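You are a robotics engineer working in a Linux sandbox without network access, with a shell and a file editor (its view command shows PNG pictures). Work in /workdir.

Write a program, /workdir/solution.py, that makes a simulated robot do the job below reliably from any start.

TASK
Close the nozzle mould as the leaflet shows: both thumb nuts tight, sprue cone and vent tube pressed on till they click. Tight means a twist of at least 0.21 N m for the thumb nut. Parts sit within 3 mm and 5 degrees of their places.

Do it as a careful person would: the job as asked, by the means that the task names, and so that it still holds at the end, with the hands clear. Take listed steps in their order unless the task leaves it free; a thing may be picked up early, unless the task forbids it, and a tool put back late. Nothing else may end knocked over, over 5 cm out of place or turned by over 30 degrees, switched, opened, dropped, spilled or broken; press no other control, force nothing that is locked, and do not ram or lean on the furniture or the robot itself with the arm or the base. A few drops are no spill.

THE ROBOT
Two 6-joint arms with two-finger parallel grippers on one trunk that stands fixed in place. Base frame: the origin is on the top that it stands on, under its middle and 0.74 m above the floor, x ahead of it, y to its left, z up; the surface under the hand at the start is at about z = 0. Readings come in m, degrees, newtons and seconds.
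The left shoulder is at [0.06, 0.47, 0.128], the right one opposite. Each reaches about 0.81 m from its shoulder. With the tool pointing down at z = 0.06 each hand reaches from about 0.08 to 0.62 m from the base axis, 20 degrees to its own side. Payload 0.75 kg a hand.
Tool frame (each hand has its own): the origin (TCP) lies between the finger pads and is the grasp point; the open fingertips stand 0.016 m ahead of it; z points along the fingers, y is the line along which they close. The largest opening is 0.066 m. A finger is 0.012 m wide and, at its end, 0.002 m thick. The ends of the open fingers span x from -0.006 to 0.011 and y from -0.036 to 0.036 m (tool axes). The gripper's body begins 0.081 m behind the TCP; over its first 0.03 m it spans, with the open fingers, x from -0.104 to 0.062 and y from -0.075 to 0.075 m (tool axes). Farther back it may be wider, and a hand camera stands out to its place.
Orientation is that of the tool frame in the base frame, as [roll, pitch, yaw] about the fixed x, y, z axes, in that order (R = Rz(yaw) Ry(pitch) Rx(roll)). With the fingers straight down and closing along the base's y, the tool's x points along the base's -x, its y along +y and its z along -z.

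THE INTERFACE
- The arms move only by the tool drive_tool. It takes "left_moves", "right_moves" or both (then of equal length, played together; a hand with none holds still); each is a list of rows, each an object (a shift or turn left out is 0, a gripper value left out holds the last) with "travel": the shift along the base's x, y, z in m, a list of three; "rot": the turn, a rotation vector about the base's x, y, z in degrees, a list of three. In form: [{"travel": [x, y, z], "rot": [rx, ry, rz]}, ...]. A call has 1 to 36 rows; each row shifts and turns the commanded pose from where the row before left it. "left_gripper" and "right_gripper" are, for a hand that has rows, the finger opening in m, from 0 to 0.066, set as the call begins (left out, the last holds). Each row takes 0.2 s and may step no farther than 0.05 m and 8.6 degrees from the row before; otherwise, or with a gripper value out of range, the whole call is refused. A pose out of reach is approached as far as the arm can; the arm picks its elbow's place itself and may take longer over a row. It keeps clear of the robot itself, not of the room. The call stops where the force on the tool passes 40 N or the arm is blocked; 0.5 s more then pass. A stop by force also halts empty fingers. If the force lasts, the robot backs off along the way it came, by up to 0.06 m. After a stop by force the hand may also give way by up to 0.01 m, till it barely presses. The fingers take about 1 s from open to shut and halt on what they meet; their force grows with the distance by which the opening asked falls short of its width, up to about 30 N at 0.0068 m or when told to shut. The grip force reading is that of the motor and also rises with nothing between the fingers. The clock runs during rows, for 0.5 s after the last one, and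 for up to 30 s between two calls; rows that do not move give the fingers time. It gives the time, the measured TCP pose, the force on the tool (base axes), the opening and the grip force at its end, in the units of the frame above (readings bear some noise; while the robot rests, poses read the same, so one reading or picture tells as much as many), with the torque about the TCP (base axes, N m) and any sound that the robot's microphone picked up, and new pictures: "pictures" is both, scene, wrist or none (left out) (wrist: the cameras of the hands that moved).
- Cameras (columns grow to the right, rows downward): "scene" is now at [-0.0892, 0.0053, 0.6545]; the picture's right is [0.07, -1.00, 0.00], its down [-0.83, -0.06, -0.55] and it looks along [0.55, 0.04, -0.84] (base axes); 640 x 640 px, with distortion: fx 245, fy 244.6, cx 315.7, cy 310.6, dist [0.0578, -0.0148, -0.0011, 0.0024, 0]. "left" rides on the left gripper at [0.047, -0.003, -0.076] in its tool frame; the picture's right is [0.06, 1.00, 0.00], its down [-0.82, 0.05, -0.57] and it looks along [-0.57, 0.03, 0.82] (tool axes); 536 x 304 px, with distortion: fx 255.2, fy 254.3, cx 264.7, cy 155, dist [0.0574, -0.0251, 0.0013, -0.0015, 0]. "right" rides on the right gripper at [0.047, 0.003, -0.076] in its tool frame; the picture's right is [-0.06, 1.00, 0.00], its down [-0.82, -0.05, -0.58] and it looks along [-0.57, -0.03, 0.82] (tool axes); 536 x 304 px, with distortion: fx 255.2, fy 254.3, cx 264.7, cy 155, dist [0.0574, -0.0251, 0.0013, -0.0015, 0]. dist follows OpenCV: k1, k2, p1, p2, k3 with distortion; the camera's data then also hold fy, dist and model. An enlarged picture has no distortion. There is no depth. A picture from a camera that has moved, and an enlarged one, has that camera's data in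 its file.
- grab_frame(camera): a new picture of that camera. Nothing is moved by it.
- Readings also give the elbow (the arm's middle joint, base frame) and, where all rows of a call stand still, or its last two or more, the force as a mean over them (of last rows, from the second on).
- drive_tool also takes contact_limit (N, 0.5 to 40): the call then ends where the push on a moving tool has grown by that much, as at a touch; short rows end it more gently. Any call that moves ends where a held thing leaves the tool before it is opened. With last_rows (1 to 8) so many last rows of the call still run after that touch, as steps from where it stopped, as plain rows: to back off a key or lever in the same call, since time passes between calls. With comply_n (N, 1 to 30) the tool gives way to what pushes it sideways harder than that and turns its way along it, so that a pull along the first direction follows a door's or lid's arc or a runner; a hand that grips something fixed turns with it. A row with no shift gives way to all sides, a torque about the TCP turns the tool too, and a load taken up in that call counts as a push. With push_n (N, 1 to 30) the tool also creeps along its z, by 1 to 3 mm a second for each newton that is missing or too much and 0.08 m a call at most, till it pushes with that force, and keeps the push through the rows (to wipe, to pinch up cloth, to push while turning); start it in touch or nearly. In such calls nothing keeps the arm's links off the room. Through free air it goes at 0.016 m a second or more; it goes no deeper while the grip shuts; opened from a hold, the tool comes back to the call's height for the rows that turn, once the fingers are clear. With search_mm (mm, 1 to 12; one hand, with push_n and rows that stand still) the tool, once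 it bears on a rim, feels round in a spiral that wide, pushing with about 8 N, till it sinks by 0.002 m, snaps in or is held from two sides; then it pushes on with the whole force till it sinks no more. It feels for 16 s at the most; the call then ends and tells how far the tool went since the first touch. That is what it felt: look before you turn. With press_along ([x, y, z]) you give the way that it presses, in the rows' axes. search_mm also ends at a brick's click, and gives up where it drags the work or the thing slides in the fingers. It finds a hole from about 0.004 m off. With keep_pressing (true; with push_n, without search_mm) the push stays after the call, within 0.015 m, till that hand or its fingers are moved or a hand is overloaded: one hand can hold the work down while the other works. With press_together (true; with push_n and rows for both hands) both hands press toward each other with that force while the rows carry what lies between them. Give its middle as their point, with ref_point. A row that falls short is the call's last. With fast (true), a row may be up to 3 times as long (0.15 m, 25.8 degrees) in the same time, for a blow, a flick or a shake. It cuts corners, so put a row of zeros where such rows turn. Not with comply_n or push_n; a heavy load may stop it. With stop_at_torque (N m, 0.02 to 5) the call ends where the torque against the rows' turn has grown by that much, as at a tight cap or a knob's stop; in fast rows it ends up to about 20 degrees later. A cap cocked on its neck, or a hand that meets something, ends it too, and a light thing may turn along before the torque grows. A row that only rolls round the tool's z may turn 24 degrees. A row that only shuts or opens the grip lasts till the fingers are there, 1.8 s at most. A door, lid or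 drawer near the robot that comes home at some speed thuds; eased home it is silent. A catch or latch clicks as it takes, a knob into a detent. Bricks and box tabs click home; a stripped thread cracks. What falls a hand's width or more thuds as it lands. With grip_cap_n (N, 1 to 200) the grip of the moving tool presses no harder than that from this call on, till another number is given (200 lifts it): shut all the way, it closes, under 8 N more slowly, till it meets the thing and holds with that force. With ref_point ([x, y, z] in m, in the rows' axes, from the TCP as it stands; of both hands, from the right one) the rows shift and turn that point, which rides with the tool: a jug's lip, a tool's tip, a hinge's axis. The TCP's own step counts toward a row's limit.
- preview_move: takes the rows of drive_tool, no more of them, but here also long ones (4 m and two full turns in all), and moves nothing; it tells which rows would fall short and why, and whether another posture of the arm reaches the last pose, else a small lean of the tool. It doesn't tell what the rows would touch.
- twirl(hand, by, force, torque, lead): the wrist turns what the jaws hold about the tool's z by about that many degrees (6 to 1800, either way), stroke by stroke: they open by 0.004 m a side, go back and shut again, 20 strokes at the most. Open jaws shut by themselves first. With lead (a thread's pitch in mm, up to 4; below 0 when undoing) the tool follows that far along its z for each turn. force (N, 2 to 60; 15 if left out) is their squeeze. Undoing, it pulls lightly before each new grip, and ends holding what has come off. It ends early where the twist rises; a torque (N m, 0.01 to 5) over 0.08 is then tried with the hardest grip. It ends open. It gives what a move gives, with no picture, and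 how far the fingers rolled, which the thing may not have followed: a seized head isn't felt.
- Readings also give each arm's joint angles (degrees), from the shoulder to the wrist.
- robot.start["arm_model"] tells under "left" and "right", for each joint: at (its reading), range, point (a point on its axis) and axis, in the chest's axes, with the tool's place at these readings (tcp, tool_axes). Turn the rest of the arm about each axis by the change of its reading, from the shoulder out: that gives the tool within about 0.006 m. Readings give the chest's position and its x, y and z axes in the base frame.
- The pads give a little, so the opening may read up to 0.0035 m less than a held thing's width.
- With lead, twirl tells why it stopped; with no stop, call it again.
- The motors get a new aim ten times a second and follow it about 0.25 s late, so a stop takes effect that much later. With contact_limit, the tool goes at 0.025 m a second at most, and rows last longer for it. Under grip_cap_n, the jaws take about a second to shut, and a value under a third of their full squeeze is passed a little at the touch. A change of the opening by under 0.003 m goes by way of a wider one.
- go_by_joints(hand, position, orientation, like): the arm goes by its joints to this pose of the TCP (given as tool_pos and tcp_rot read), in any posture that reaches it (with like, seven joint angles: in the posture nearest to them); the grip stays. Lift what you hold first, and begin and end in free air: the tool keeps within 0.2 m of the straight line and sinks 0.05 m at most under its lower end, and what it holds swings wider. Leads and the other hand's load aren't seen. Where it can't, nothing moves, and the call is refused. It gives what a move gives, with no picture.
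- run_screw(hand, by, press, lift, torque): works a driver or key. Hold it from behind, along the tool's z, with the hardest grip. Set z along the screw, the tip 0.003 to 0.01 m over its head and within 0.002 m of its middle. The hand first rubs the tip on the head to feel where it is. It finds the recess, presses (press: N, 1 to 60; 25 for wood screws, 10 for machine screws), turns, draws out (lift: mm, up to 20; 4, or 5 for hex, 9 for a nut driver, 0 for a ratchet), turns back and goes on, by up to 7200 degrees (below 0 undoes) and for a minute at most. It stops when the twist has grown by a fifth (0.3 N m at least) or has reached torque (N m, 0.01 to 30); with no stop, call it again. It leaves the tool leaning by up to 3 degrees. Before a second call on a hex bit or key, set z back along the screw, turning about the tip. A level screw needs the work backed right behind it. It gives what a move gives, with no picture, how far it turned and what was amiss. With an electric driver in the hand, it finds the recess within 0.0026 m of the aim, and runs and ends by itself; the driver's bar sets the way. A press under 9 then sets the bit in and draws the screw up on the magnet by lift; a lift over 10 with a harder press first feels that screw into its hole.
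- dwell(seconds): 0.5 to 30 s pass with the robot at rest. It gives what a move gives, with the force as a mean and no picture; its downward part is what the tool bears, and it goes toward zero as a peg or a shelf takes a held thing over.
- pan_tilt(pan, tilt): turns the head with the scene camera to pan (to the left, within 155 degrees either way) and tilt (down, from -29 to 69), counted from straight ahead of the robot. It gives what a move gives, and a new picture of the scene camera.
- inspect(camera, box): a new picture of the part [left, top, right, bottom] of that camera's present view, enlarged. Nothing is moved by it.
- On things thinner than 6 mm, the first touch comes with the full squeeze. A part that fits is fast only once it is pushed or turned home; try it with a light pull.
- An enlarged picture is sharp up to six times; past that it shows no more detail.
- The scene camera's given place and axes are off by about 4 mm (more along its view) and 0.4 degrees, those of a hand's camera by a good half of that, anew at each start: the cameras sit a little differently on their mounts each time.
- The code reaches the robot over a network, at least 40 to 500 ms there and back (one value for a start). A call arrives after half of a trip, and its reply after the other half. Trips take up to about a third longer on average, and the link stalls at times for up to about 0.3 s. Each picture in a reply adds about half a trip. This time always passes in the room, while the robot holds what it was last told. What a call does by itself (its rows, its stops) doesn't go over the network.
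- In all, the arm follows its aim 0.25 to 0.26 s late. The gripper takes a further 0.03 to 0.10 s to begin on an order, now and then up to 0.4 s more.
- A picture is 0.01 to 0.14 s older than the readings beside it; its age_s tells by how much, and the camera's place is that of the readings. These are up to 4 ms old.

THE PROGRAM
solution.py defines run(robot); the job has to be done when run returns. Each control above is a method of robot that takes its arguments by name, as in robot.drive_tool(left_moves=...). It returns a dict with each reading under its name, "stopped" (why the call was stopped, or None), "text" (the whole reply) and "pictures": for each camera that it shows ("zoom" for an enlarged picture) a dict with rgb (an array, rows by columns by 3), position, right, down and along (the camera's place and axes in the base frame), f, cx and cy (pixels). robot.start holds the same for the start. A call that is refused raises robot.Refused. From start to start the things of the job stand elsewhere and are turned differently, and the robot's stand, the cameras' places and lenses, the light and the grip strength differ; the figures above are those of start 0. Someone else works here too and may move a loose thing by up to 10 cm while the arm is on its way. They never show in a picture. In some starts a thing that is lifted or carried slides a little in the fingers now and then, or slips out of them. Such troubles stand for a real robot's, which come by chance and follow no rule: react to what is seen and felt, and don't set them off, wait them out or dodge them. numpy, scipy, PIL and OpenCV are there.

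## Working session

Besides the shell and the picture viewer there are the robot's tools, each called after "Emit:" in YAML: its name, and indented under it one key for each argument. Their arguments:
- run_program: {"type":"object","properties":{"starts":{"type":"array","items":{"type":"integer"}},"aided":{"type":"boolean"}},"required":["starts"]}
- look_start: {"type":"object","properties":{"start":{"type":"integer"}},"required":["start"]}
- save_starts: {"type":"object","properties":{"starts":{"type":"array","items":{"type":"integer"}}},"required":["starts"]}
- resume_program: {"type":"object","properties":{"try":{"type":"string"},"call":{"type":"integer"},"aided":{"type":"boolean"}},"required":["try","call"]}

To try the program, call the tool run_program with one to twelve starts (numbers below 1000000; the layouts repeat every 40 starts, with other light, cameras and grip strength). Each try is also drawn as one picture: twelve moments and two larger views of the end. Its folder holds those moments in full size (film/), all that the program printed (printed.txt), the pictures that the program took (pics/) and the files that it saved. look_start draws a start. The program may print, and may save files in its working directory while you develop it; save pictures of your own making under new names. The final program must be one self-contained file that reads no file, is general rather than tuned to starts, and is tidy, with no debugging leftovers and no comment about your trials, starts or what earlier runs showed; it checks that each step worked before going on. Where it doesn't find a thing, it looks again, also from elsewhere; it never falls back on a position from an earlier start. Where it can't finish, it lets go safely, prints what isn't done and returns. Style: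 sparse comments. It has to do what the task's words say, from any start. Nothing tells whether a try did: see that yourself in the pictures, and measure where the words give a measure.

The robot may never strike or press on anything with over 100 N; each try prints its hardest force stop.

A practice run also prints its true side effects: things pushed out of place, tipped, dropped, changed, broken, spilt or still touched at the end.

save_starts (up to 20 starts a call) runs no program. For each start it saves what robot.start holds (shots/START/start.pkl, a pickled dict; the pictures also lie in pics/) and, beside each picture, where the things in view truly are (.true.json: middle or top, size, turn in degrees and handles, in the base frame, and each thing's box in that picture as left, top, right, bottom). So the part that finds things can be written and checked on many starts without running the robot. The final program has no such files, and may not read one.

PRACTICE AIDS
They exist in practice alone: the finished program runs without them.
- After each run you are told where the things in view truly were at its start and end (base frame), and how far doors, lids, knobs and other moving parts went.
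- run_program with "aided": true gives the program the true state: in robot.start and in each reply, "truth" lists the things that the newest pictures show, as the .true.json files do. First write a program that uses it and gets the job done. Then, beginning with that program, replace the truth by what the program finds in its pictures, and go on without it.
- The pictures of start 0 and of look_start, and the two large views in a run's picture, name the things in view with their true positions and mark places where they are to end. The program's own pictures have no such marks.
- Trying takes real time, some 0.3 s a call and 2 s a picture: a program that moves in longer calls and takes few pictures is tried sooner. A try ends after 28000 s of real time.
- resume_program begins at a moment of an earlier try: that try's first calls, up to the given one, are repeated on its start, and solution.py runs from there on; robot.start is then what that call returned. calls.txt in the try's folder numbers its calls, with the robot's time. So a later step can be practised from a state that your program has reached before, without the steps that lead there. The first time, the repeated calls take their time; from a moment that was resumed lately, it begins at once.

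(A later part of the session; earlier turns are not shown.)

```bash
        shot(view, [found[0][1]], self.standing(), 'guess', part.kind, [(m, tilt_of(b.T) / DEG) for m, b in found[:5]])
        return found[0][0] > 0.45 and self.confirm(part, view, found[:10])

    def confirm(self, part, view, found):
        """Decides between poses of a part with a second picture, taken by a hand."""
        point, others = found[0][1].middle, self.standing()
        arm = self.nearest(point)
        views = {view: spread(4, 0.3)}
        for turn in (-50, 50):
            second = self.peer(arm, point, turn, max(0.12, 2 * part.shape.radius))
            if second:
                views[second] = arm.doubt(second.T[:3, 3])[1]
        before, tries = {v: v.T for v in views}, []
        for _, body in found:
            second = list(views)[-1]
            uv = second.project(body.middle) + best_shift(second, [body], others, 20)[0]
            shift = second.on_level(uv, body.middle[2]) - body.middle
            body.T, view.T = shifted(body.T, shift), shifted(view.T, shift)
            fit = Fit([(v, body) for v in views], {**views, body: spread(6, 8)}, others, 20, 0.1)
            tries.append((fit.merit(body), body, {v: v.T for v in views}))
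            for v in views:
                v.T = before[v]
        merit, body, poses = max(tries, key=lambda s: s[0])
        for k, v in enumerate(views): v.T = poses[v]; shot(v, [body], others, f'confirm{k}', merit)
        angle, _, rest = part.nearest_rest(body.T)
        note('CONFIRM', part.kind, sorted([(m, tilt_of(b.T) / DEG) for m, b, _ in tries])[::-1][:4], body.middle / MM, 'off rest', angle / DEG, body.hull[:, 2].min() / MM, truth(part.kind, body.middle))
        if merit < 0.55:
            return False
        part.T = rest if angle < 7 * DEG and body.hull[:, 2].min() < 0.005 else body.T
        return True

    def nearest(self, point):
        arm = self.left if point[1] > 0 else self.right
        if not arm.tuned:
            self.tune(arm)
        return arm

    def viewpoint(self, arm, point, turn, distance):
        out = (point - arm.link.shoulder) * [1, 1, 0]
        lean = np.clip(np.arctan2(norm(out) - 0.42, 0.33), 0, 40 * DEG) - np.clip((0.22 - norm(out)) / 0.3, 0, 0.4)
        R = rot(np.cross(unit(out), Z) * lean) @ pointing_down(np.arctan2(out[1], out[0]) + turn * DEG)
        return arm.raised(pose(point - R[:, 2] * distance + R[:, 0] * 0.04, R), max(0.15, distance - 0.03))

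    def peer(self, arm, point, turn, distance):
        """A hand's picture of a point, if the hand gets there."""
        try:
            arm.grip(OPEN)
            self.travel(arm, self.viewpoint(arm, point, turn, distance), picture=True)
        except NoWay:
            return None
        self.look(arm)
        return arm.view()

''')
sub('h','p.T = upright(*p.T[:2, 3], before[p][2, 3], yaw_of(p.T))','p.T = nudged(before[p], gap(p.T, before[p]) * [1, 1, 0, 0, 0, 1])')
sub('h','return part in marks if part else bool(marks)','return marks')
between('h','    def check_load(','    def look_from_head','''    def check_load(self, arm, view):
        part, tool = arm.load, arm.T
        if not arm.holding:
            raise Lost(f"the {part.kind} slipped out")

        def fitted(x, z, pitch, loose):
            held = part.at(tool @ pose(PINCH + [x * MM, 0, z * MM], rot(Y * pitch * DEG)) @ pose(-PINCH) @ arm.hold)
            lever = np.kron(np.eye(2), tool[:3, :3])
            lever[:3, 3:] = np.cross(tool[:3, :3].T, held.T[:3, 3] - apply(tool, PINCH)).T
            doubt = lever @ spread([0.7 * loose, 0.4, 0.7 * loose], [0.5 * loose, 1.5 * loose, 0.7 * loose]) @ lever.T
            count, share = Fit([(view, held)], {held: doubt}, self.standing(), 11 * loose, 0.3).support()
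            return count ** 0.5 * share * (1 if loose == 1 else 0.88), share, held

        tries = [fitted(0, 0, 0, 1)]
        for enough, slides in ((0.8, [(0, 0, 0)]),
                               (0.72, [(7, 0, 0), (-7, 0, 0), (0, 7, 0), (0, 0, 12), (0, 0, -12)]),
                               (0.6, [(x, 4, pitch) for x in (0, 12, -12) for pitch in range(-75, 76, 15)])):
            if max(t[1] for t in tries) < enough:
                tries += [fitted(*slide, 3) for slide in slides]
        _, share, held = max(tries, key=lambda s: s[0])
        shot(view, [held], self.standing(), 'hold', len(tries), share, gap(inv(tool) @ held.T, arm.hold) / U)
        if share < 0.5:
            raise Lost(f"the {part.kind} is not seen in the fingers")
        arm.hold = inv(tool) @ held.T
        view.riders.append(held.at(inv(view.T) @ held.T))

''')
between('h','        out = self.plate.T[:3, 3] - arm.link',None,'''        seen = 0
        for turn in (0, 75, -75, 30, -30):
            self.travel(arm, self.viewpoint(arm, self.plate.T[:3, 3], turn, 0.22), picture=True)
            seen += self.plate in self.look(arm)
            if seen == 3:
                arm.tuned = True
                return
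        raise Trouble(f"the {arm.side} hand's camera does not show the mould")
''')
sub('h','''class Lost(Trouble):
    pass


''','')
sub('g','''class Trouble(Exception):
    pass
''','''class Trouble(Exception):
    pass


class NoWay(Trouble):
    pass


class Lost(Trouble):
    pass
''')
sub('g','raise Trouble(f"a pose is out','raise NoWay(f"a pose is out')
sub('g','raise Trouble(f"the {self.side} arm has no free way")','raise NoWay(f"the {self.side} arm has no free way")')
sub('g','''            T = shifted(T, inward)
        return None
''','''            T = shifted(T, inward)
        raise NoWay(f"a pose is out of the {self.side} arm's reach")
''')
sub('g','def raised(self, T, height):','''def raised(self, T, height=0.0):
        """The pose at this height or above, drawn in as far as the reach demands."""''')
sub('g','''            a, b = self.raised(self.aim, height), self.raised(goal, height)
            if a is None or b is None:
                continue
''','''            try:
                a, b = self.raised(self.aim, height), self.raised(goal, height)
            except NoWay:
                continue
''')
sub('g','''    def grip(self, width, picture=False):
''','''    @property
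    def holding(self):
        return self.load is not None and self.width > 0.004

    def grip(self, width, picture=False):
        if abs(width - self.width) < 0.002 and not picture:
            return
''')
sub('g','self.q = self.order = self.load = self.hold = None','self.q = self.order = self.load = self.hold = None')
open('/workdir/src/i_handle.py','w').write('''

# ---------------------------------------------------------------- picking and setting down

PINCH = np.array([3.2, 0, 16.7]) * MM  # the middle between the fingertips, in tool axes
CARRY = 0.075


class Grasp:
    """The tool's pose in a part's axes, and the part's width there."""

    def __init__(self, T, width):
        self.T, self.width = T, width
        self.pinch, self.opening = apply(T, PINCH), min(width + 0.018, OPEN)


def from_above(pinch, width, *headings):
    return [Grasp(pose(np.array(pinch) * MM, pointing_down(h * DEG)) @ pose(-PINCH), width * MM) for h in headings]


def fan(centre, depth, width, axis):
    """Grasps from all round a closing line."""
    frames = [swing(Y, way * axis) @ rot(Y * lean * DEG) for way in (1, -1) for lean in range(0, 360, 6)]
    return [Grasp(pose((centre + R[:, 2] * depth) * MM, R) @ pose(-PINCH), width * MM) for R in frames]


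FITTING = {"core": from_above((0, 0, 30), 22.5, 0), "half": from_above((0, 46, 36), 13.4, -90),
           "clip": from_above((1, 0, 28), 31.3, 0), "lid": from_above((0, 0, 2.5), 49.9, 0, 180),
           "nut": from_above((-2, 0, 4), 29.5, 0), "cone": from_above((0, 0, 27), 42.1, 0),
           "tube": from_above((0, 0, 22), 15.6, 0)}
MOVING = {"core": fan((0, 0, 32), 2, 22.5, Y) + fan((0, 0, 30), 4, 54.8, X),
          "half": fan((0, 45, 36), 1, 13.4, X) + fan((40, 14, 28), 0, 56, Z) + fan((-40, 14, 28), 0, 56, Z),
          "clip": fan((0, 0, 29), 1, 31.3, Y) + fan((0, 7, 31), 1, 23, X) + fan((0, -7, 31), 1, 23, X),
          "lid": fan((0, 0, 5), 2, 49.9, Y),
          "nut": fan((0, 0, 10), 5, 29.5, Y) + fan((0, 0, 10), 0, 29.5, Y),
          "cone": fan((0, 0, 33), 4, 42.1, Y), "tube": fan((0, 0, 24), 2.5, 15.6, Y)}


def above_table(T):
    """Which tool poses point down and keep the hand off the table."""
    def lowest(points):
        return (T[..., 2, :3] @ np.transpose(points)).min(-1) + T[..., 2, 3]

    tips = [PINCH + [x, y, 0] for x in (-0.005, 0.005) for y in (-0.028, 0.028)]
    return (T[..., 2, 2] < -0.5) & (abs(T[..., 2, 1]) < 0.7) & (lowest(PALM.hull) > 0.01) & (lowest(tips) > 1.4 * MM)


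def backed(T, distance):
    return T @ pose(-Z * distance)


class Handler(Bench):
    def ease(self, arm, T):
        """How far a tool pose is from the arm's limits: 1 is comfortable, below 0 out of reach."""
        low, high = arm.link.limits.T
        least = 25 * DEG
        for V in (T, shifted(T, Z * 0.03)):
            q = arm.joints(V, 8 * DEG)
            if q is None:
                return -1.0
            least = min(least, np.min(q - low), np.min(high - q), q[2] / 2, q[4] - 15 * DEG)
        return least / (25 * DEG)

    def room(self, arm, T, part, opening):
        hand = arm.frame(arm.joints(T))[1:] + [Body(PALM, backed(T, 0.03))]
        fingers = arm.fingers(T, opening)
        others = self.standing(part)
        return min(clearance(fingers, others, 0.02), clearance(hand, others, 0.03) - 0.008,
                   clearance(hand + fingers, MAST + [a.foot for a in self.arms], 0.05) - 0.018)

    def choices(self, arm, part, grasps, T, least, easy=0.0):
        """For each grasp that can take the part at this pose, the best of the poses in which it looks the same."""
        twins = T @ part.twins
        for grasp in grasps:
            tools, options = twins @ grasp.T, []
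            possible = np.flatnonzero(above_table(tools))
            hand = arm.fingers(grasp.T, grasp.opening) + [Body(PALM, grasp.T)]
            for k in possible if len(possible) and clearance(hand, [part.at(np.eye(4))], 0.01) > MM else ():
                ease = self.ease(arm, tools[k])
                room = self.room(arm, tools[k], part, grasp.opening) if ease > easy else -1
                if room > least:
                    worth = ease + room / 0.01 - 0.1 * abs(arm.joints(tools[k])[5]) - 10 * abs(tools[k][2, 1])
                    options.append((worth, k))
            if options:
                yield twins[max(options)[1]], grasp

    def free_spots(self, part, rest, arm):
        spots = np.mgrid[0.07:0.5:0.015, -0.45:0.55:0.015, 0.01:0.02].reshape(3, -1).T
        others = self.standing(part) + MAST + [arm.foot]
        room = np.min([b.distance(spots) for b in others], 0) - norm(apply(rest, part.shape.hull)[:, :2]).max()
        far = norm((spots - arm.link.shoulder)[:, :2])
        worth = (np.minimum(room, 0.045) - 0.2 * np.maximum(abs(far - 0.38) - 0.08, 0)
                 - 0.02 * norm(spots - part.middle))
        chosen = []
        for k in np.argsort(-worth):
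            if room[k] > 0.015 and 0.24 < far[k] < 0.55 and (not chosen or norm(chosen - spots[k]).min() > 0.025):
                chosen.append(spots[k] * [1, 1, 0])
        return chosen

    def place_for(self, arm, part, T, grasp, rest, taker, wanted, least):
        """Where a part, taken at pose T, can be laid so that the taker can grasp it as wanted."""
        reach = 0.55 + 0.2 * np.sin(tilt_of(rest @ grasp.T))
        spots = [s for s in self.free_spots(part, rest, taker) if norm((s - arm.link.shoulder)[:2]) < reach]
        for spot in spots[:45]:
            for turn in sorted(range(-165, 181, 15), key=abs):
                V = upright(*spot, yaw_of(T @ inv(rest)) + turn * DEG) @ rest
                if (self.ease(arm, V @ grasp.T) > 0.55 and self.room(arm, V @ grasp.T, part, grasp.opening) > least
                        and (not wanted or any(self.choices(taker, part, wanted, V, least + 0.004, 0.7)))):
                    return V
        return None

    def plan_relay(self, part, taker, fitting):
        """A move that stands the part up, or lays it where the next step can be taken."""
        def suiting(grasps, rests):
            return [g for g in grasps if any(above_table(r @ g.T) and abs((r @ g.T)[2, 1]) < 0.1 for r in rests)]

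        lying = part.nearest_rest(part.T)[1]
        arms = sorted(self.arms, key=lambda arm: norm(arm.link.shoulder - part.middle) - 0.2 * (arm is taker))
        for least in (0.008, 0.002):
            for turns, rest in [r for r in part.rests if r[0] <= lying]:
                grasps = suiting(MOVING[part.kind], [rest])
                wanted = suiting(grasps, [r for n, r in part.rests if n < turns]) if turns else fitting
                if not wanted:
                    continue
                grasps.sort(key=lambda g: round((rest @ g.T)[2, 2], 2) + (g.width != grasps[0].width))
                for grasp in grasps:
                    for arm in arms:
                        for T, _ in self.choices(arm, part, [grasp], part.T, least):
                            V = self.place_for(arm, part, T, grasp, rest, arm if turns else taker, wanted, least)
                            if V is None and lying and not turns:
                                V = self.place_for(arm, part, T, grasp, rest, arm, None, least)
                            if V is not None:
                                return arm, T, grasp, V
        raise Trouble(f"there is no way to take the {part.kind}")

    def fetch(self, part, takers):
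        """Brings the part into one of the takers' hands, by one of its grasps."""
        for _ in range(7):
            for arm, grasps in takers:
                options = list(self.choices(arm, part, grasps, part.T, 0.003))
                if options:
                    part.T, grasp = min(options, key=lambda o: abs(arm.joints(o[0] @ o[1].T)[5]))
                    self.pick(arm, part, grasp)
                    return arm
            arm, part.T, grasp, place = self.plan_relay(part, *takers[0])
            note('relay', arm.side, part.kind, place[:2, 3], 'leans', 180 - tilt_of(part.T @ grasp.T) / DEG, 180 - tilt_of(place @ grasp.T) / DEG, 'tilts', tilt_of(part.T) / DEG, tilt_of(place) / DEG, grasp.width / MM)
            self.pick(arm, part, grasp)
            self.set_down(arm, place)
        raise Trouble(f"the {part.kind} did not come within reach")

    def pick(self, arm, part, grasp):
        if not arm.tuned:
            self.tune(arm)
        arm.grip(grasp.opening)
        over = np.max((grasp.pinch - part.shape.hull) @ grasp.T[:3, 2]) + 0.008
        self.travel(arm, arm.raised(backed(part.T @ grasp.T, over + 0.035), 0.07), picture=True)
        for back in (over, 0, 0, 0, None):
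            if part not in self.look(arm, part):
                raise Lost(f"the {part.kind} is not where it was")
            miss = apply(inv(arm.T) @ part.T, grasp.pinch) - PINCH
            note('pick', part.kind, miss / MM)
            if back is None or (norm(miss[:2]) < 1.3 * MM and abs(miss[2]) < 1.8 * MM):
                break
            arm.move(arm.raised(backed(part.T @ grasp.T, back)), picture=True)
        hold, ideal = inv(arm.T) @ part.T, inv(grasp.T)
        arm.grip(0)
        note('gripped', arm.width / MM, grasp.width / MM, arm.reply[arm.side + '_finger_force'])
        if not -0.005 < arm.width - grasp.width < 0.003:
            raise Lost(f"the fingers did not get the {part.kind}")
        R = rot(Y * gap(hold, ideal)[4]) @ ideal[:3, :3]
        arm.load, arm.hold = part, pose(apply(hold, grasp.pinch) * [1, 0, 1], R) @ pose(-grasp.pinch)
        self.lift(arm, Z * CARRY)
        self.look(arm)

    def lift(self, arm, way):
        """Takes the hand away, slowly at first."""
        start = arm.aim = arm.T
        near = arm.raised(shifted(start, unit(way) * 0.028))
        far = arm.raised(shifted(start, way), CARRY)
        arm.drive(arm.line(near, step=0.008) + arm.line(far, near, 0.02), picture=True)
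        if arm.adrift:
            arm.sync()

    def carry(self, arm, T):
        self.travel(arm, arm.raised(T @ inv(arm.hold)), picture=True)
        return self.look(arm)

    def lowered(self, arm, T):
        """The tool's pose with its load at T, leaning less if the hand would meet the table."""
        for _ in range(30):
            tool = T @ inv(arm.hold)
            if Body(PALM, tool).hull[:, 2].min() > 0.008:
                break
            T = arm.load.landed(nudged(T, np.r_[0, 0, 0, unit(np.cross(Z, tool[:3, 2])) * DEG]))
        return tool

    def set_down(self, arm, T):
        part = arm.load
        self.carry(arm, shifted(T, Z * CARRY))
        arm.move(shifted(self.lowered(arm, T), Z * 0.012), picture=True)
        self.look(arm)
        self.let_down(arm, T)
        if part not in self.look(arm, part):
            raise Lost(f"the {part.kind} does not lie where it was put")

    def let_down(self, arm, T):
        arm.move(shifted(self.lowered(arm, T), -Z * 0.002), step=0.004, free=False)
        arm.load.T, arm.load = arm.load.nearest_rest(arm.T @ arm.hold)[2], None
        self.let_go(arm)

    def let_go(self, arm, distance=0.07):
        arm.grip(arm.width + 0.013)
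        self.lift(arm, -arm.T[:3, 2] * distance)

    def free_hands(self):
        """Puts aside what a hand still holds, and takes the hands clear."""
        for arm in self.arms:
            if arm.holding:
                self.lift(arm, Z * max(0.03, 0.16 - arm.T[2, 3]))
                part, T = arm.load, arm.T @ arm.hold
                rest = part.nearest_rest(T)[2]
                rest = part.landed(pose(R=swing(T[:3, :3] @ max((rest @ part.twins)[:, 2, :3], key=T[2, :3].dot), Z) @ T[:3, :3]) @ pose(-part.shape.middle))
                place = self.place_for(arm, part, T, Grasp(inv(arm.hold), arm.width), rest, arm, None, 0.002)
                if place is None:
                    raise Trouble(f"there is no room to put the {part.kind} down")
                self.travel(arm, arm.raised(shifted(place, Z * CARRY) @ inv(arm.hold)))
                self.let_down(arm, place)
            elif arm.aim is not arm.home:
                arm.load = None
                self.let_go(arm, 0.07 if arm.T[2, 3] < 0.14 else 0.03)
''')
open('/workdir/src/j_job.py','w').write('''

# ---------------------------------------------------------------- the job

TIGHT = 0.34  # N m beyond the wrist's own friction


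class Seat:
    """A part's place on a base part, and the points over it, in mm, where it has to find a narrow way."""

    def __init__(self, name, base, place, yaws, gates, clear=None):
        self.name, self.kind, self.base, self.yaws = name, name.split()[-1], base, yaws
        self.place, self.gates = np.array(place) * MM, np.array(gates) * MM
        self.clear = np.array(clear or gates[0]) * MM
        self.yaw, self.part = yaws[0], None
        self.snaps, self.clicked = self.kind in ("cone", "tube"), False

    def turned(self, yaw):
        return self.base.T @ upright(*self.place, yaw * DEG)

    @property
    def T(self):
        return self.turned(self.yaw)

    def miss(self, T):
        return gap(inv(self.T) @ T, np.eye(4))

    def holds(self, part):
        miss = min((self.miss(T) for T in part.T @ part.twins), key=lambda m: norm(m[3:]))
        height = THREAD + 0.002 if self.kind == "nut" else 0.0025
        return (norm(miss[:2]) < 0.0026 and abs(miss[2]) < height and norm(miss[3:5 if part.round else 6]) < 4 * DEG
                and self.clicked == self.snaps)


class Job(Handler):
    def __init__(self, robot):
        super().__init__(robot)
        plate, lid = self.plate, self.lid
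        stud = STUD_TOP - DECK
        self.seats = [
            Seat("core", plate, (0, 0, DECK), (0, 180), [(0, 0, 15)]),
            Seat("far half", plate, (0, 0, DECK), (0,), [(0, -0.5, 8)], (0, 2, 50)),
            Seat("near half", plate, (0, 0, DECK), (180,), [(0, 0, 8)], (0, 4, 56)),
            Seat("right clip", plate, (60.2, 0, DECK), (0,), [(1.1, 0, 54)], (-1.5, 0, stud)),
            Seat("left clip", plate, (-60.2, 0, DECK), (180,), [(1.1, 0, 54)], (-1.5, 0, stud)),
            Seat("lid", plate, (0, 0, DECK + 56), (0,), [(0, 0, stud - 56), (0, 0, 10)]),
            Seat("right nut", plate, (STUD, 0, DECK + 66), (90, 45, 135, 0), [(0, 0, stud - 66)]),
            Seat("left nut", plate, (-STUD, 0, DECK + 66), (90, 45, 135, 0), [(0, 0, stud - 66)]),
            Seat("sprue cone", lid, (SPRUE, 0, 10), (90, -90, 45, 0), [(0, 0, 10)]),
            Seat("vent tube", lid, (VENT, 0, 10), (135, -135, 180, 90), [(0, 0, 10)])]
        self.clamped = False

    def do(self):
        for arm in self.arms:
            arm.sync()
        self.retry("finding the mould", self.get_bearings, 3)
        for seat in self.seats[:8]:
            self.fill(seat)
        self.clamp(*self.seats[6:8])
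        for seat in self.seats[8:]:
            self.fill(seat)

    def retry(self, name, step, tries):
        for attempt in range(tries):
            try:
                if attempt:
                    self.free_hands()
                return step(attempt)
            except (Trouble, self.robot.Refused) as trouble:
                print(f"{name}: {trouble}")
                note('TROUBLE', name, trouble)
                if STRICT: raise
        raise Trouble(f"{name} failed")

    def get_bearings(self, attempt):
        for part in self.things:
            part.T = None
        self.survey()
        if self.plate.T is None:
            raise Trouble("the base plate is not seen")
        if self.plate.T[1, 0] > 0:
            self.plate.T = turned(self.plate, 180).T
        self.tune(self.left)

    def fill(self, seat):
        loose = [p for p in self.things if p.kind == seat.kind and not p.seat]
        part = min(loose, key=lambda p: np.inf if p.T is None else p.T[1, 3])

        def step(attempt):
            note('=====', seat.name, self.left.reply['t'])
            if attempt or part.T is None:
                hints = [part.T, seat.T] if part.seat else []
                part.T = part.seat = None
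                if not self.find(part, hints=hints):
                    raise Trouble(f"the {part.kind} is not found")
                self.review()
            if not seat.holds(part):
                self.fit(self.fetch(part, self.takers(seat)), seat)
            part.seat = seat
            if seat.kind == "nut":
                self.run_down(seat, part)
            else:
                T = min(part.T @ part.twins, key=lambda T: norm(seat.miss(T)[3:]))
                part.T = upright(*T[:2, 3], seat.T[2, 3], yaw_of(T))
            seat.part = part

        self.retry(seat.name, step, 8)

    def takers(self, seat):
        """The arms that work well at a seat, each with its grasps."""
        ease = {arm: [(max(self.ease(arm, seat.turned(yaw) @ grasp.T) for yaw in seat.yaws), grasp)
                      for grasp in FITTING[seat.kind]] for arm in self.arms}
        for least in (0.8, 0.55, 0):
            takers = [(arm, [grasp for e, grasp in ease[arm] if e > least]) for arm in self.arms]
            takers = [(arm, grasps) for arm, grasps in takers if grasps]
            if takers:
                return takers
        raise Trouble(f"the place of the {seat.name} is out of reach")

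    def bring(self, arm, seat, offset, step=0.012, stir=0.0, free=True, hold=None):
        """Moves the load to a point over its seat, and tells where the cameras then show it."""
        path = arm.line(seat.T @ pose(offset) @ inv(arm.hold if hold is None else hold), step=step)
        path[:-1] = [shifted(T, rot(Z * 0.45 * k) @ X * stir * np.sin(1.2 * k)) for k, T in enumerate(path[:-1])]
        arm.drive(path, free, picture=True)
        seat.clicked |= seat.snaps and "snap" in arm.heard
        if not any(p is self.plate or p.seat for p in self.look(arm)):
            raise Lost("the mould is not seen")
        if seat.kind == "lid":
            self.look_from_head(arm)
        miss = seat.miss(arm.T @ arm.hold)
        note('gauge', miss / U, 'aim', seat.miss(arm.aim @ arm.hold)[:3] / MM, 'F', arm.reply.get(arm.side + '_mean force'), sound(arm.reply))
        return miss

    def work_in(self, arm, seat, gate, rise):
        """Feels the load through a narrow place."""
        depth = {"clip": 0.014, "nut": 0.007}.get(seat.kind, 0.008)
        start = np.r_[(seat.clear if seat.kind == "half" else gate)[:2], gate[2] + rise]
        for attempt in range(7):
            self.bring(arm, seat, start)
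            miss = self.bring(arm, seat, gate + Z * 0.004, 0.005)
            if norm(miss[:2] - gate[:2]) > 1.6 * MM and attempt % 3 == 0:
                continue
            miss = self.bring(arm, seat, gate - Z * depth, 0.0007, min(1 + 0.4 * attempt, 2.5) * MM, False)
            if miss[2] + abs(miss[4]) * STUD * MM * (seat.kind == "lid") < gate[2] - depth + 0.0045:
                return miss
        raise Trouble(f"the {seat.name} does not go on")

    def push_home(self, arm, seat, miss):
        hold, height = arm.hold, THREAD * (seat.kind == "nut")
        for extra in (0.002, 0.006, 0.011, 0.016, 0.021, None):
            heel = min(miss[3], 0) * 0.03 * (seat.kind == "half")
            if seat.clicked if seat.snaps else miss[2] + heel < height + 2 * MM:
                return
            if extra:
                stir = (extra > 0.005) * MM
                step = 0.001 if stir or seat.snaps else 0.004
                miss = self.bring(arm, seat, Z * (height - extra), step, stir, False, hold)
        raise Trouble(f"the {seat.name} does not go home")

    def release(self, arm, seat, part):
        """Lets go of a part on the mould and measures it."""
        self.let_go(arm, 0.11)
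        arm.grip(OPEN, picture=True)
        T = self.examine(arm, part, spread([0.15, 0.15, 2], [1, 1, 8]) if part.kind == "nut" else spread(2, 2))
        if T is None:
            raise Lost(f"the {seat.name} is not seen in its place")
        part.T = T
        note('SEATED', seat.name, seat.miss(T) / U)
        if not seat.holds(part):
            raise Trouble(f"the {seat.name} does not sit right")

    def fit(self, arm, seat):
        part, arm.heard = arm.load, ""
        seat.yaw = max(seat.yaws, key=lambda yaw: round(min(self.ease(arm, seat.turned(yaw) @ inv(arm.hold)), 0.5), 1))
        self.carry(arm, seat.T @ pose(seat.clear + Z * max(0.018, 0.115 - seat.T[2, 3] - seat.clear[2])))
        if seat.clear[2] > seat.gates[0][2]:
            self.bring(arm, seat, seat.clear + Z * 0.008)
        for gate, rise in zip(seat.gates, (0.013, 0.008)):
            miss = self.work_in(arm, seat, gate, rise)
        self.push_home(arm, seat, miss)
        if seat.kind == "nut":
            self.start_nut(arm, seat, part)
        else:
            T = arm.T @ arm.hold
            part.T, part.seat, arm.load = upright(*T[:2, 3], seat.T[2, 3], yaw_of(T)), seat, None
        self.release(arm, seat, part)

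    def start_nut(self, arm, seat, nut):
        """Catches the thread by turning about the stud, wherever the nut sits in the fingers."""
        angle = min(80 * DEG, 165 * DEG - arm.q[5])
        start = inv(seat.T) @ arm.aim
        arm.drive([seat.T @ upright(0, 0, 0, -a) @ start for a in np.linspace(0, angle, 11)], free=False)
        nut.T = upright(*seat.T[:2, 3], seat.T[2, 3] + THREAD - LEAD * angle, yaw_of(arm.T @ arm.hold))
        nut.seat, arm.load = seat, None
        arm.grip(0.046, picture=True)
        self.centre(arm, nut)
        self.wind(arm, nut)

    def wind(self, arm, nut):
        """Screws a nut to just above the lid; farther down it would tip the lid."""
        while (angle := (nut.seat.miss(nut.T)[2] - 0.4 * MM) / LEAD) > 10 * DEG:
            if arm.q[5] + min(angle, np.pi) > 168 * DEG:
                self.turn_back(arm, nut)
            self.turn_nut(arm, nut, min(angle, 168 * DEG - arm.q[5]))

    def run_down(self, seat, nut):
        for _ in range(4):
            if seat.miss(nut.T)[2] < 1.4 * MM:
                return
            arm = self.straddle(nut)
            self.wind(arm, nut)
            self.release(arm, seat, nut)
        raise Trouble(f"the {seat.name} does not run down")

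    def turn_nut(self, arm, nut, angle):
        width = FITTING["nut"][0].width
        if not arm.roll(angle, 0 if arm.width > width + 0.003 else None) or abs(arm.width - width) > 0.004:
            raise Trouble(f"the fingers lost the {nut.seat.name}")
        nut.T = nut.T @ upright(0, 0, -LEAD * angle, -angle)
        note('turn', angle / DEG, arm.twist, arm.width / MM, arm.reply[arm.side + '_ft_force'], sound(arm.reply))

    def round_nut(self, arm, nut, roll):
        """The tool's pose on a nut's axis with its flats between the fingers, nearest to this roll of the wrist."""
        poses = nut.T @ nut.twins @ pose(Z * (PINCH[2] + 0.005), pointing_down(0))
        options = [(abs(q[5] - roll), k) for k, T in enumerate(poses) if (q := arm.joints(T)) is not None]
        if not options:
            raise NoWay(f"the {nut.seat.name} is out of reach")
        return poses[min(options)[1]]

    def centre(self, arm, nut):
        for _ in range(2):
            self.look(arm)
            goal = self.round_nut(arm, nut, arm.q[5])
            miss = gap(goal, arm.T)
            note('centre', miss / U)
            if norm(miss[:2]) < 1.3 * MM and abs(miss[2]) < 2 * MM and norm(miss[3:5]) < 1.5 * DEG:
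                break
            arm.move(goal, 0.006, picture=True)

    def turn_back(self, arm, nut):
        arm.roll(-((arm.q[5] + 168 * DEG) // nut.period) * nut.period, 0.04, picture=True)
        self.centre(arm, nut)

    def straddle(self, nut):
        arm = self.takers(nut.seat)[0][0]
        nut.T = upright(*nut.seat.T[:2, 3], nut.T[2, 3], yaw_of(nut.T))
        arm.grip(0.042)
        self.travel(arm, arm.raised(backed(self.round_nut(arm, nut, -110 * DEG), 0.03)), picture=True)
        self.centre(arm, nut)
        return arm

    def tighten(self, nut, torque, back):
        arm = self.straddle(nut)
        arm.roll(4 * DEG)
        idle, twist, angle = np.clip(arm.twist, 0.02, 0.15), 0.0, 0.0
        while twist < torque:
            if angle > 4 * np.pi:
                raise Trouble(f"the {nut.seat.name} does not get tight")
            if arm.q[5] > 160 * DEG:
                self.turn_back(arm, nut)
            step = (8 if angle and twist < 0.08 else 3) * DEG
            self.turn_nut(arm, nut, step)
            twist, angle = arm.twist - idle, angle + step
        note('TIGHT', nut.seat.name, idle, twist, angle / DEG)
        if back:
            self.turn_nut(arm, nut, -back * DEG)
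        self.release(arm, nut.seat, nut)

    def clamp(self, first, second):
        """Levels the lid between the nuts, then tightens both."""
        for seat, torque, back in ((second, 0.12, 45), (first, TIGHT, 0), (second, TIGHT, 0)):
            self.retry(f"tightening the {seat.name}", lambda _: self.tighten(seat.part, torque, back), 4)
        self.clamped = True


def run(robot):
    job = Job(robot)
    try:
        job.do()
    except Trouble as trouble:
        undone = [seat.name for seat in job.seats if not seat.part] + ["tightening"] * (not job.clamped)
        print(f"Stopped: {trouble}. Not done: {', '.join(undone)}.")
    try:
        job.free_hands()
        for arm in job.arms:
            job.park(arm)
    except (Trouble, robot.Refused) as trouble:
        print(f"The hands stay where they are: {trouble}.")
''')
E
cat >> dev/hook.py <<'E'
def truth(kind, p):
    ts = [t for t in (_rec.truth if _rec else []) if kind in t['name'].split()]
    if not ts: return None
    t = min(ts, key=lambda t: norm(np.array(t['centre']) - p))
    return ('TRUE', (np.array(t['centre']) - p) / MM, t.get('tilt'))
E
python3 - <<'E'
s=open('/workdir/dev/rec.py').read()
s=s.replace("            self.n += 1\n","            self.n += 1\n            if r.get('truth') and r.get('pictures'): self.truth = r['truth']\n").replace("self.n = 0\n","self.n = 0; self.truth = []\n")
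open('/workdir/dev/rec.py','w').write(s)
E
sh build.sh; cat dev/t_plan.py
```

```text
exec(open('/workdir/dev/lib.py').read())
np.set_printoptions(precision=2)
K=dict(KIND,leaflet='leaflet')
class R: pass
for s in map(int,sys.argv[1:]) if sys.argv[1:] else range(40):
    r=R(); r.start=pickle.load(open(f'/workdir/shots/{s}/start.pkl','rb')); th={}
    for c in ('scene','left','right'):
        for t in json.load(open(f'/workdir/shots/{s}/pics/000_{c}.true.json'))['things']: th[tuple(t['centre'])]=t
    J=Job(r); t0=time.time(); out=[]
    for t in th.values():
        for p in J.things:
            if p.kind==K.get(t['name']) and p.T is None: p.T=true_pose(t,p.shape); p.T[2,3]=0; break
    for seat in J.seats:
        loose=[p for p in J.things if p.kind==seat.kind and not p.seat and p.T is not None]
        if not loose or seat.base.T is None: out.append(seat.kind+'?'); continue
        p=min(loose,key=lambda p:p.T[1,3])
        try:
            tk=J.takers(seat); d=[a for a,g in tk if J.best_grasp(a,p,g)]
            if not d:
                arm,T,gr,spot=J.plan_relay(p,*tk[0]); out.append(f'{p.kind}:{arm.side[0]}{180-tilt_of(gr)/DEG:.0f}{tk[0][0].side[0]}')
            elif d[0] is J.right: out.append(p.kind+':R')
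        except Trouble as e: out.append(f'!!{seat.name} {e} {p.T[:2,3]}')
        p.T=seat.T; p.seat=seat
    print(s,round(time.time()-t0),' '.join(out))
```

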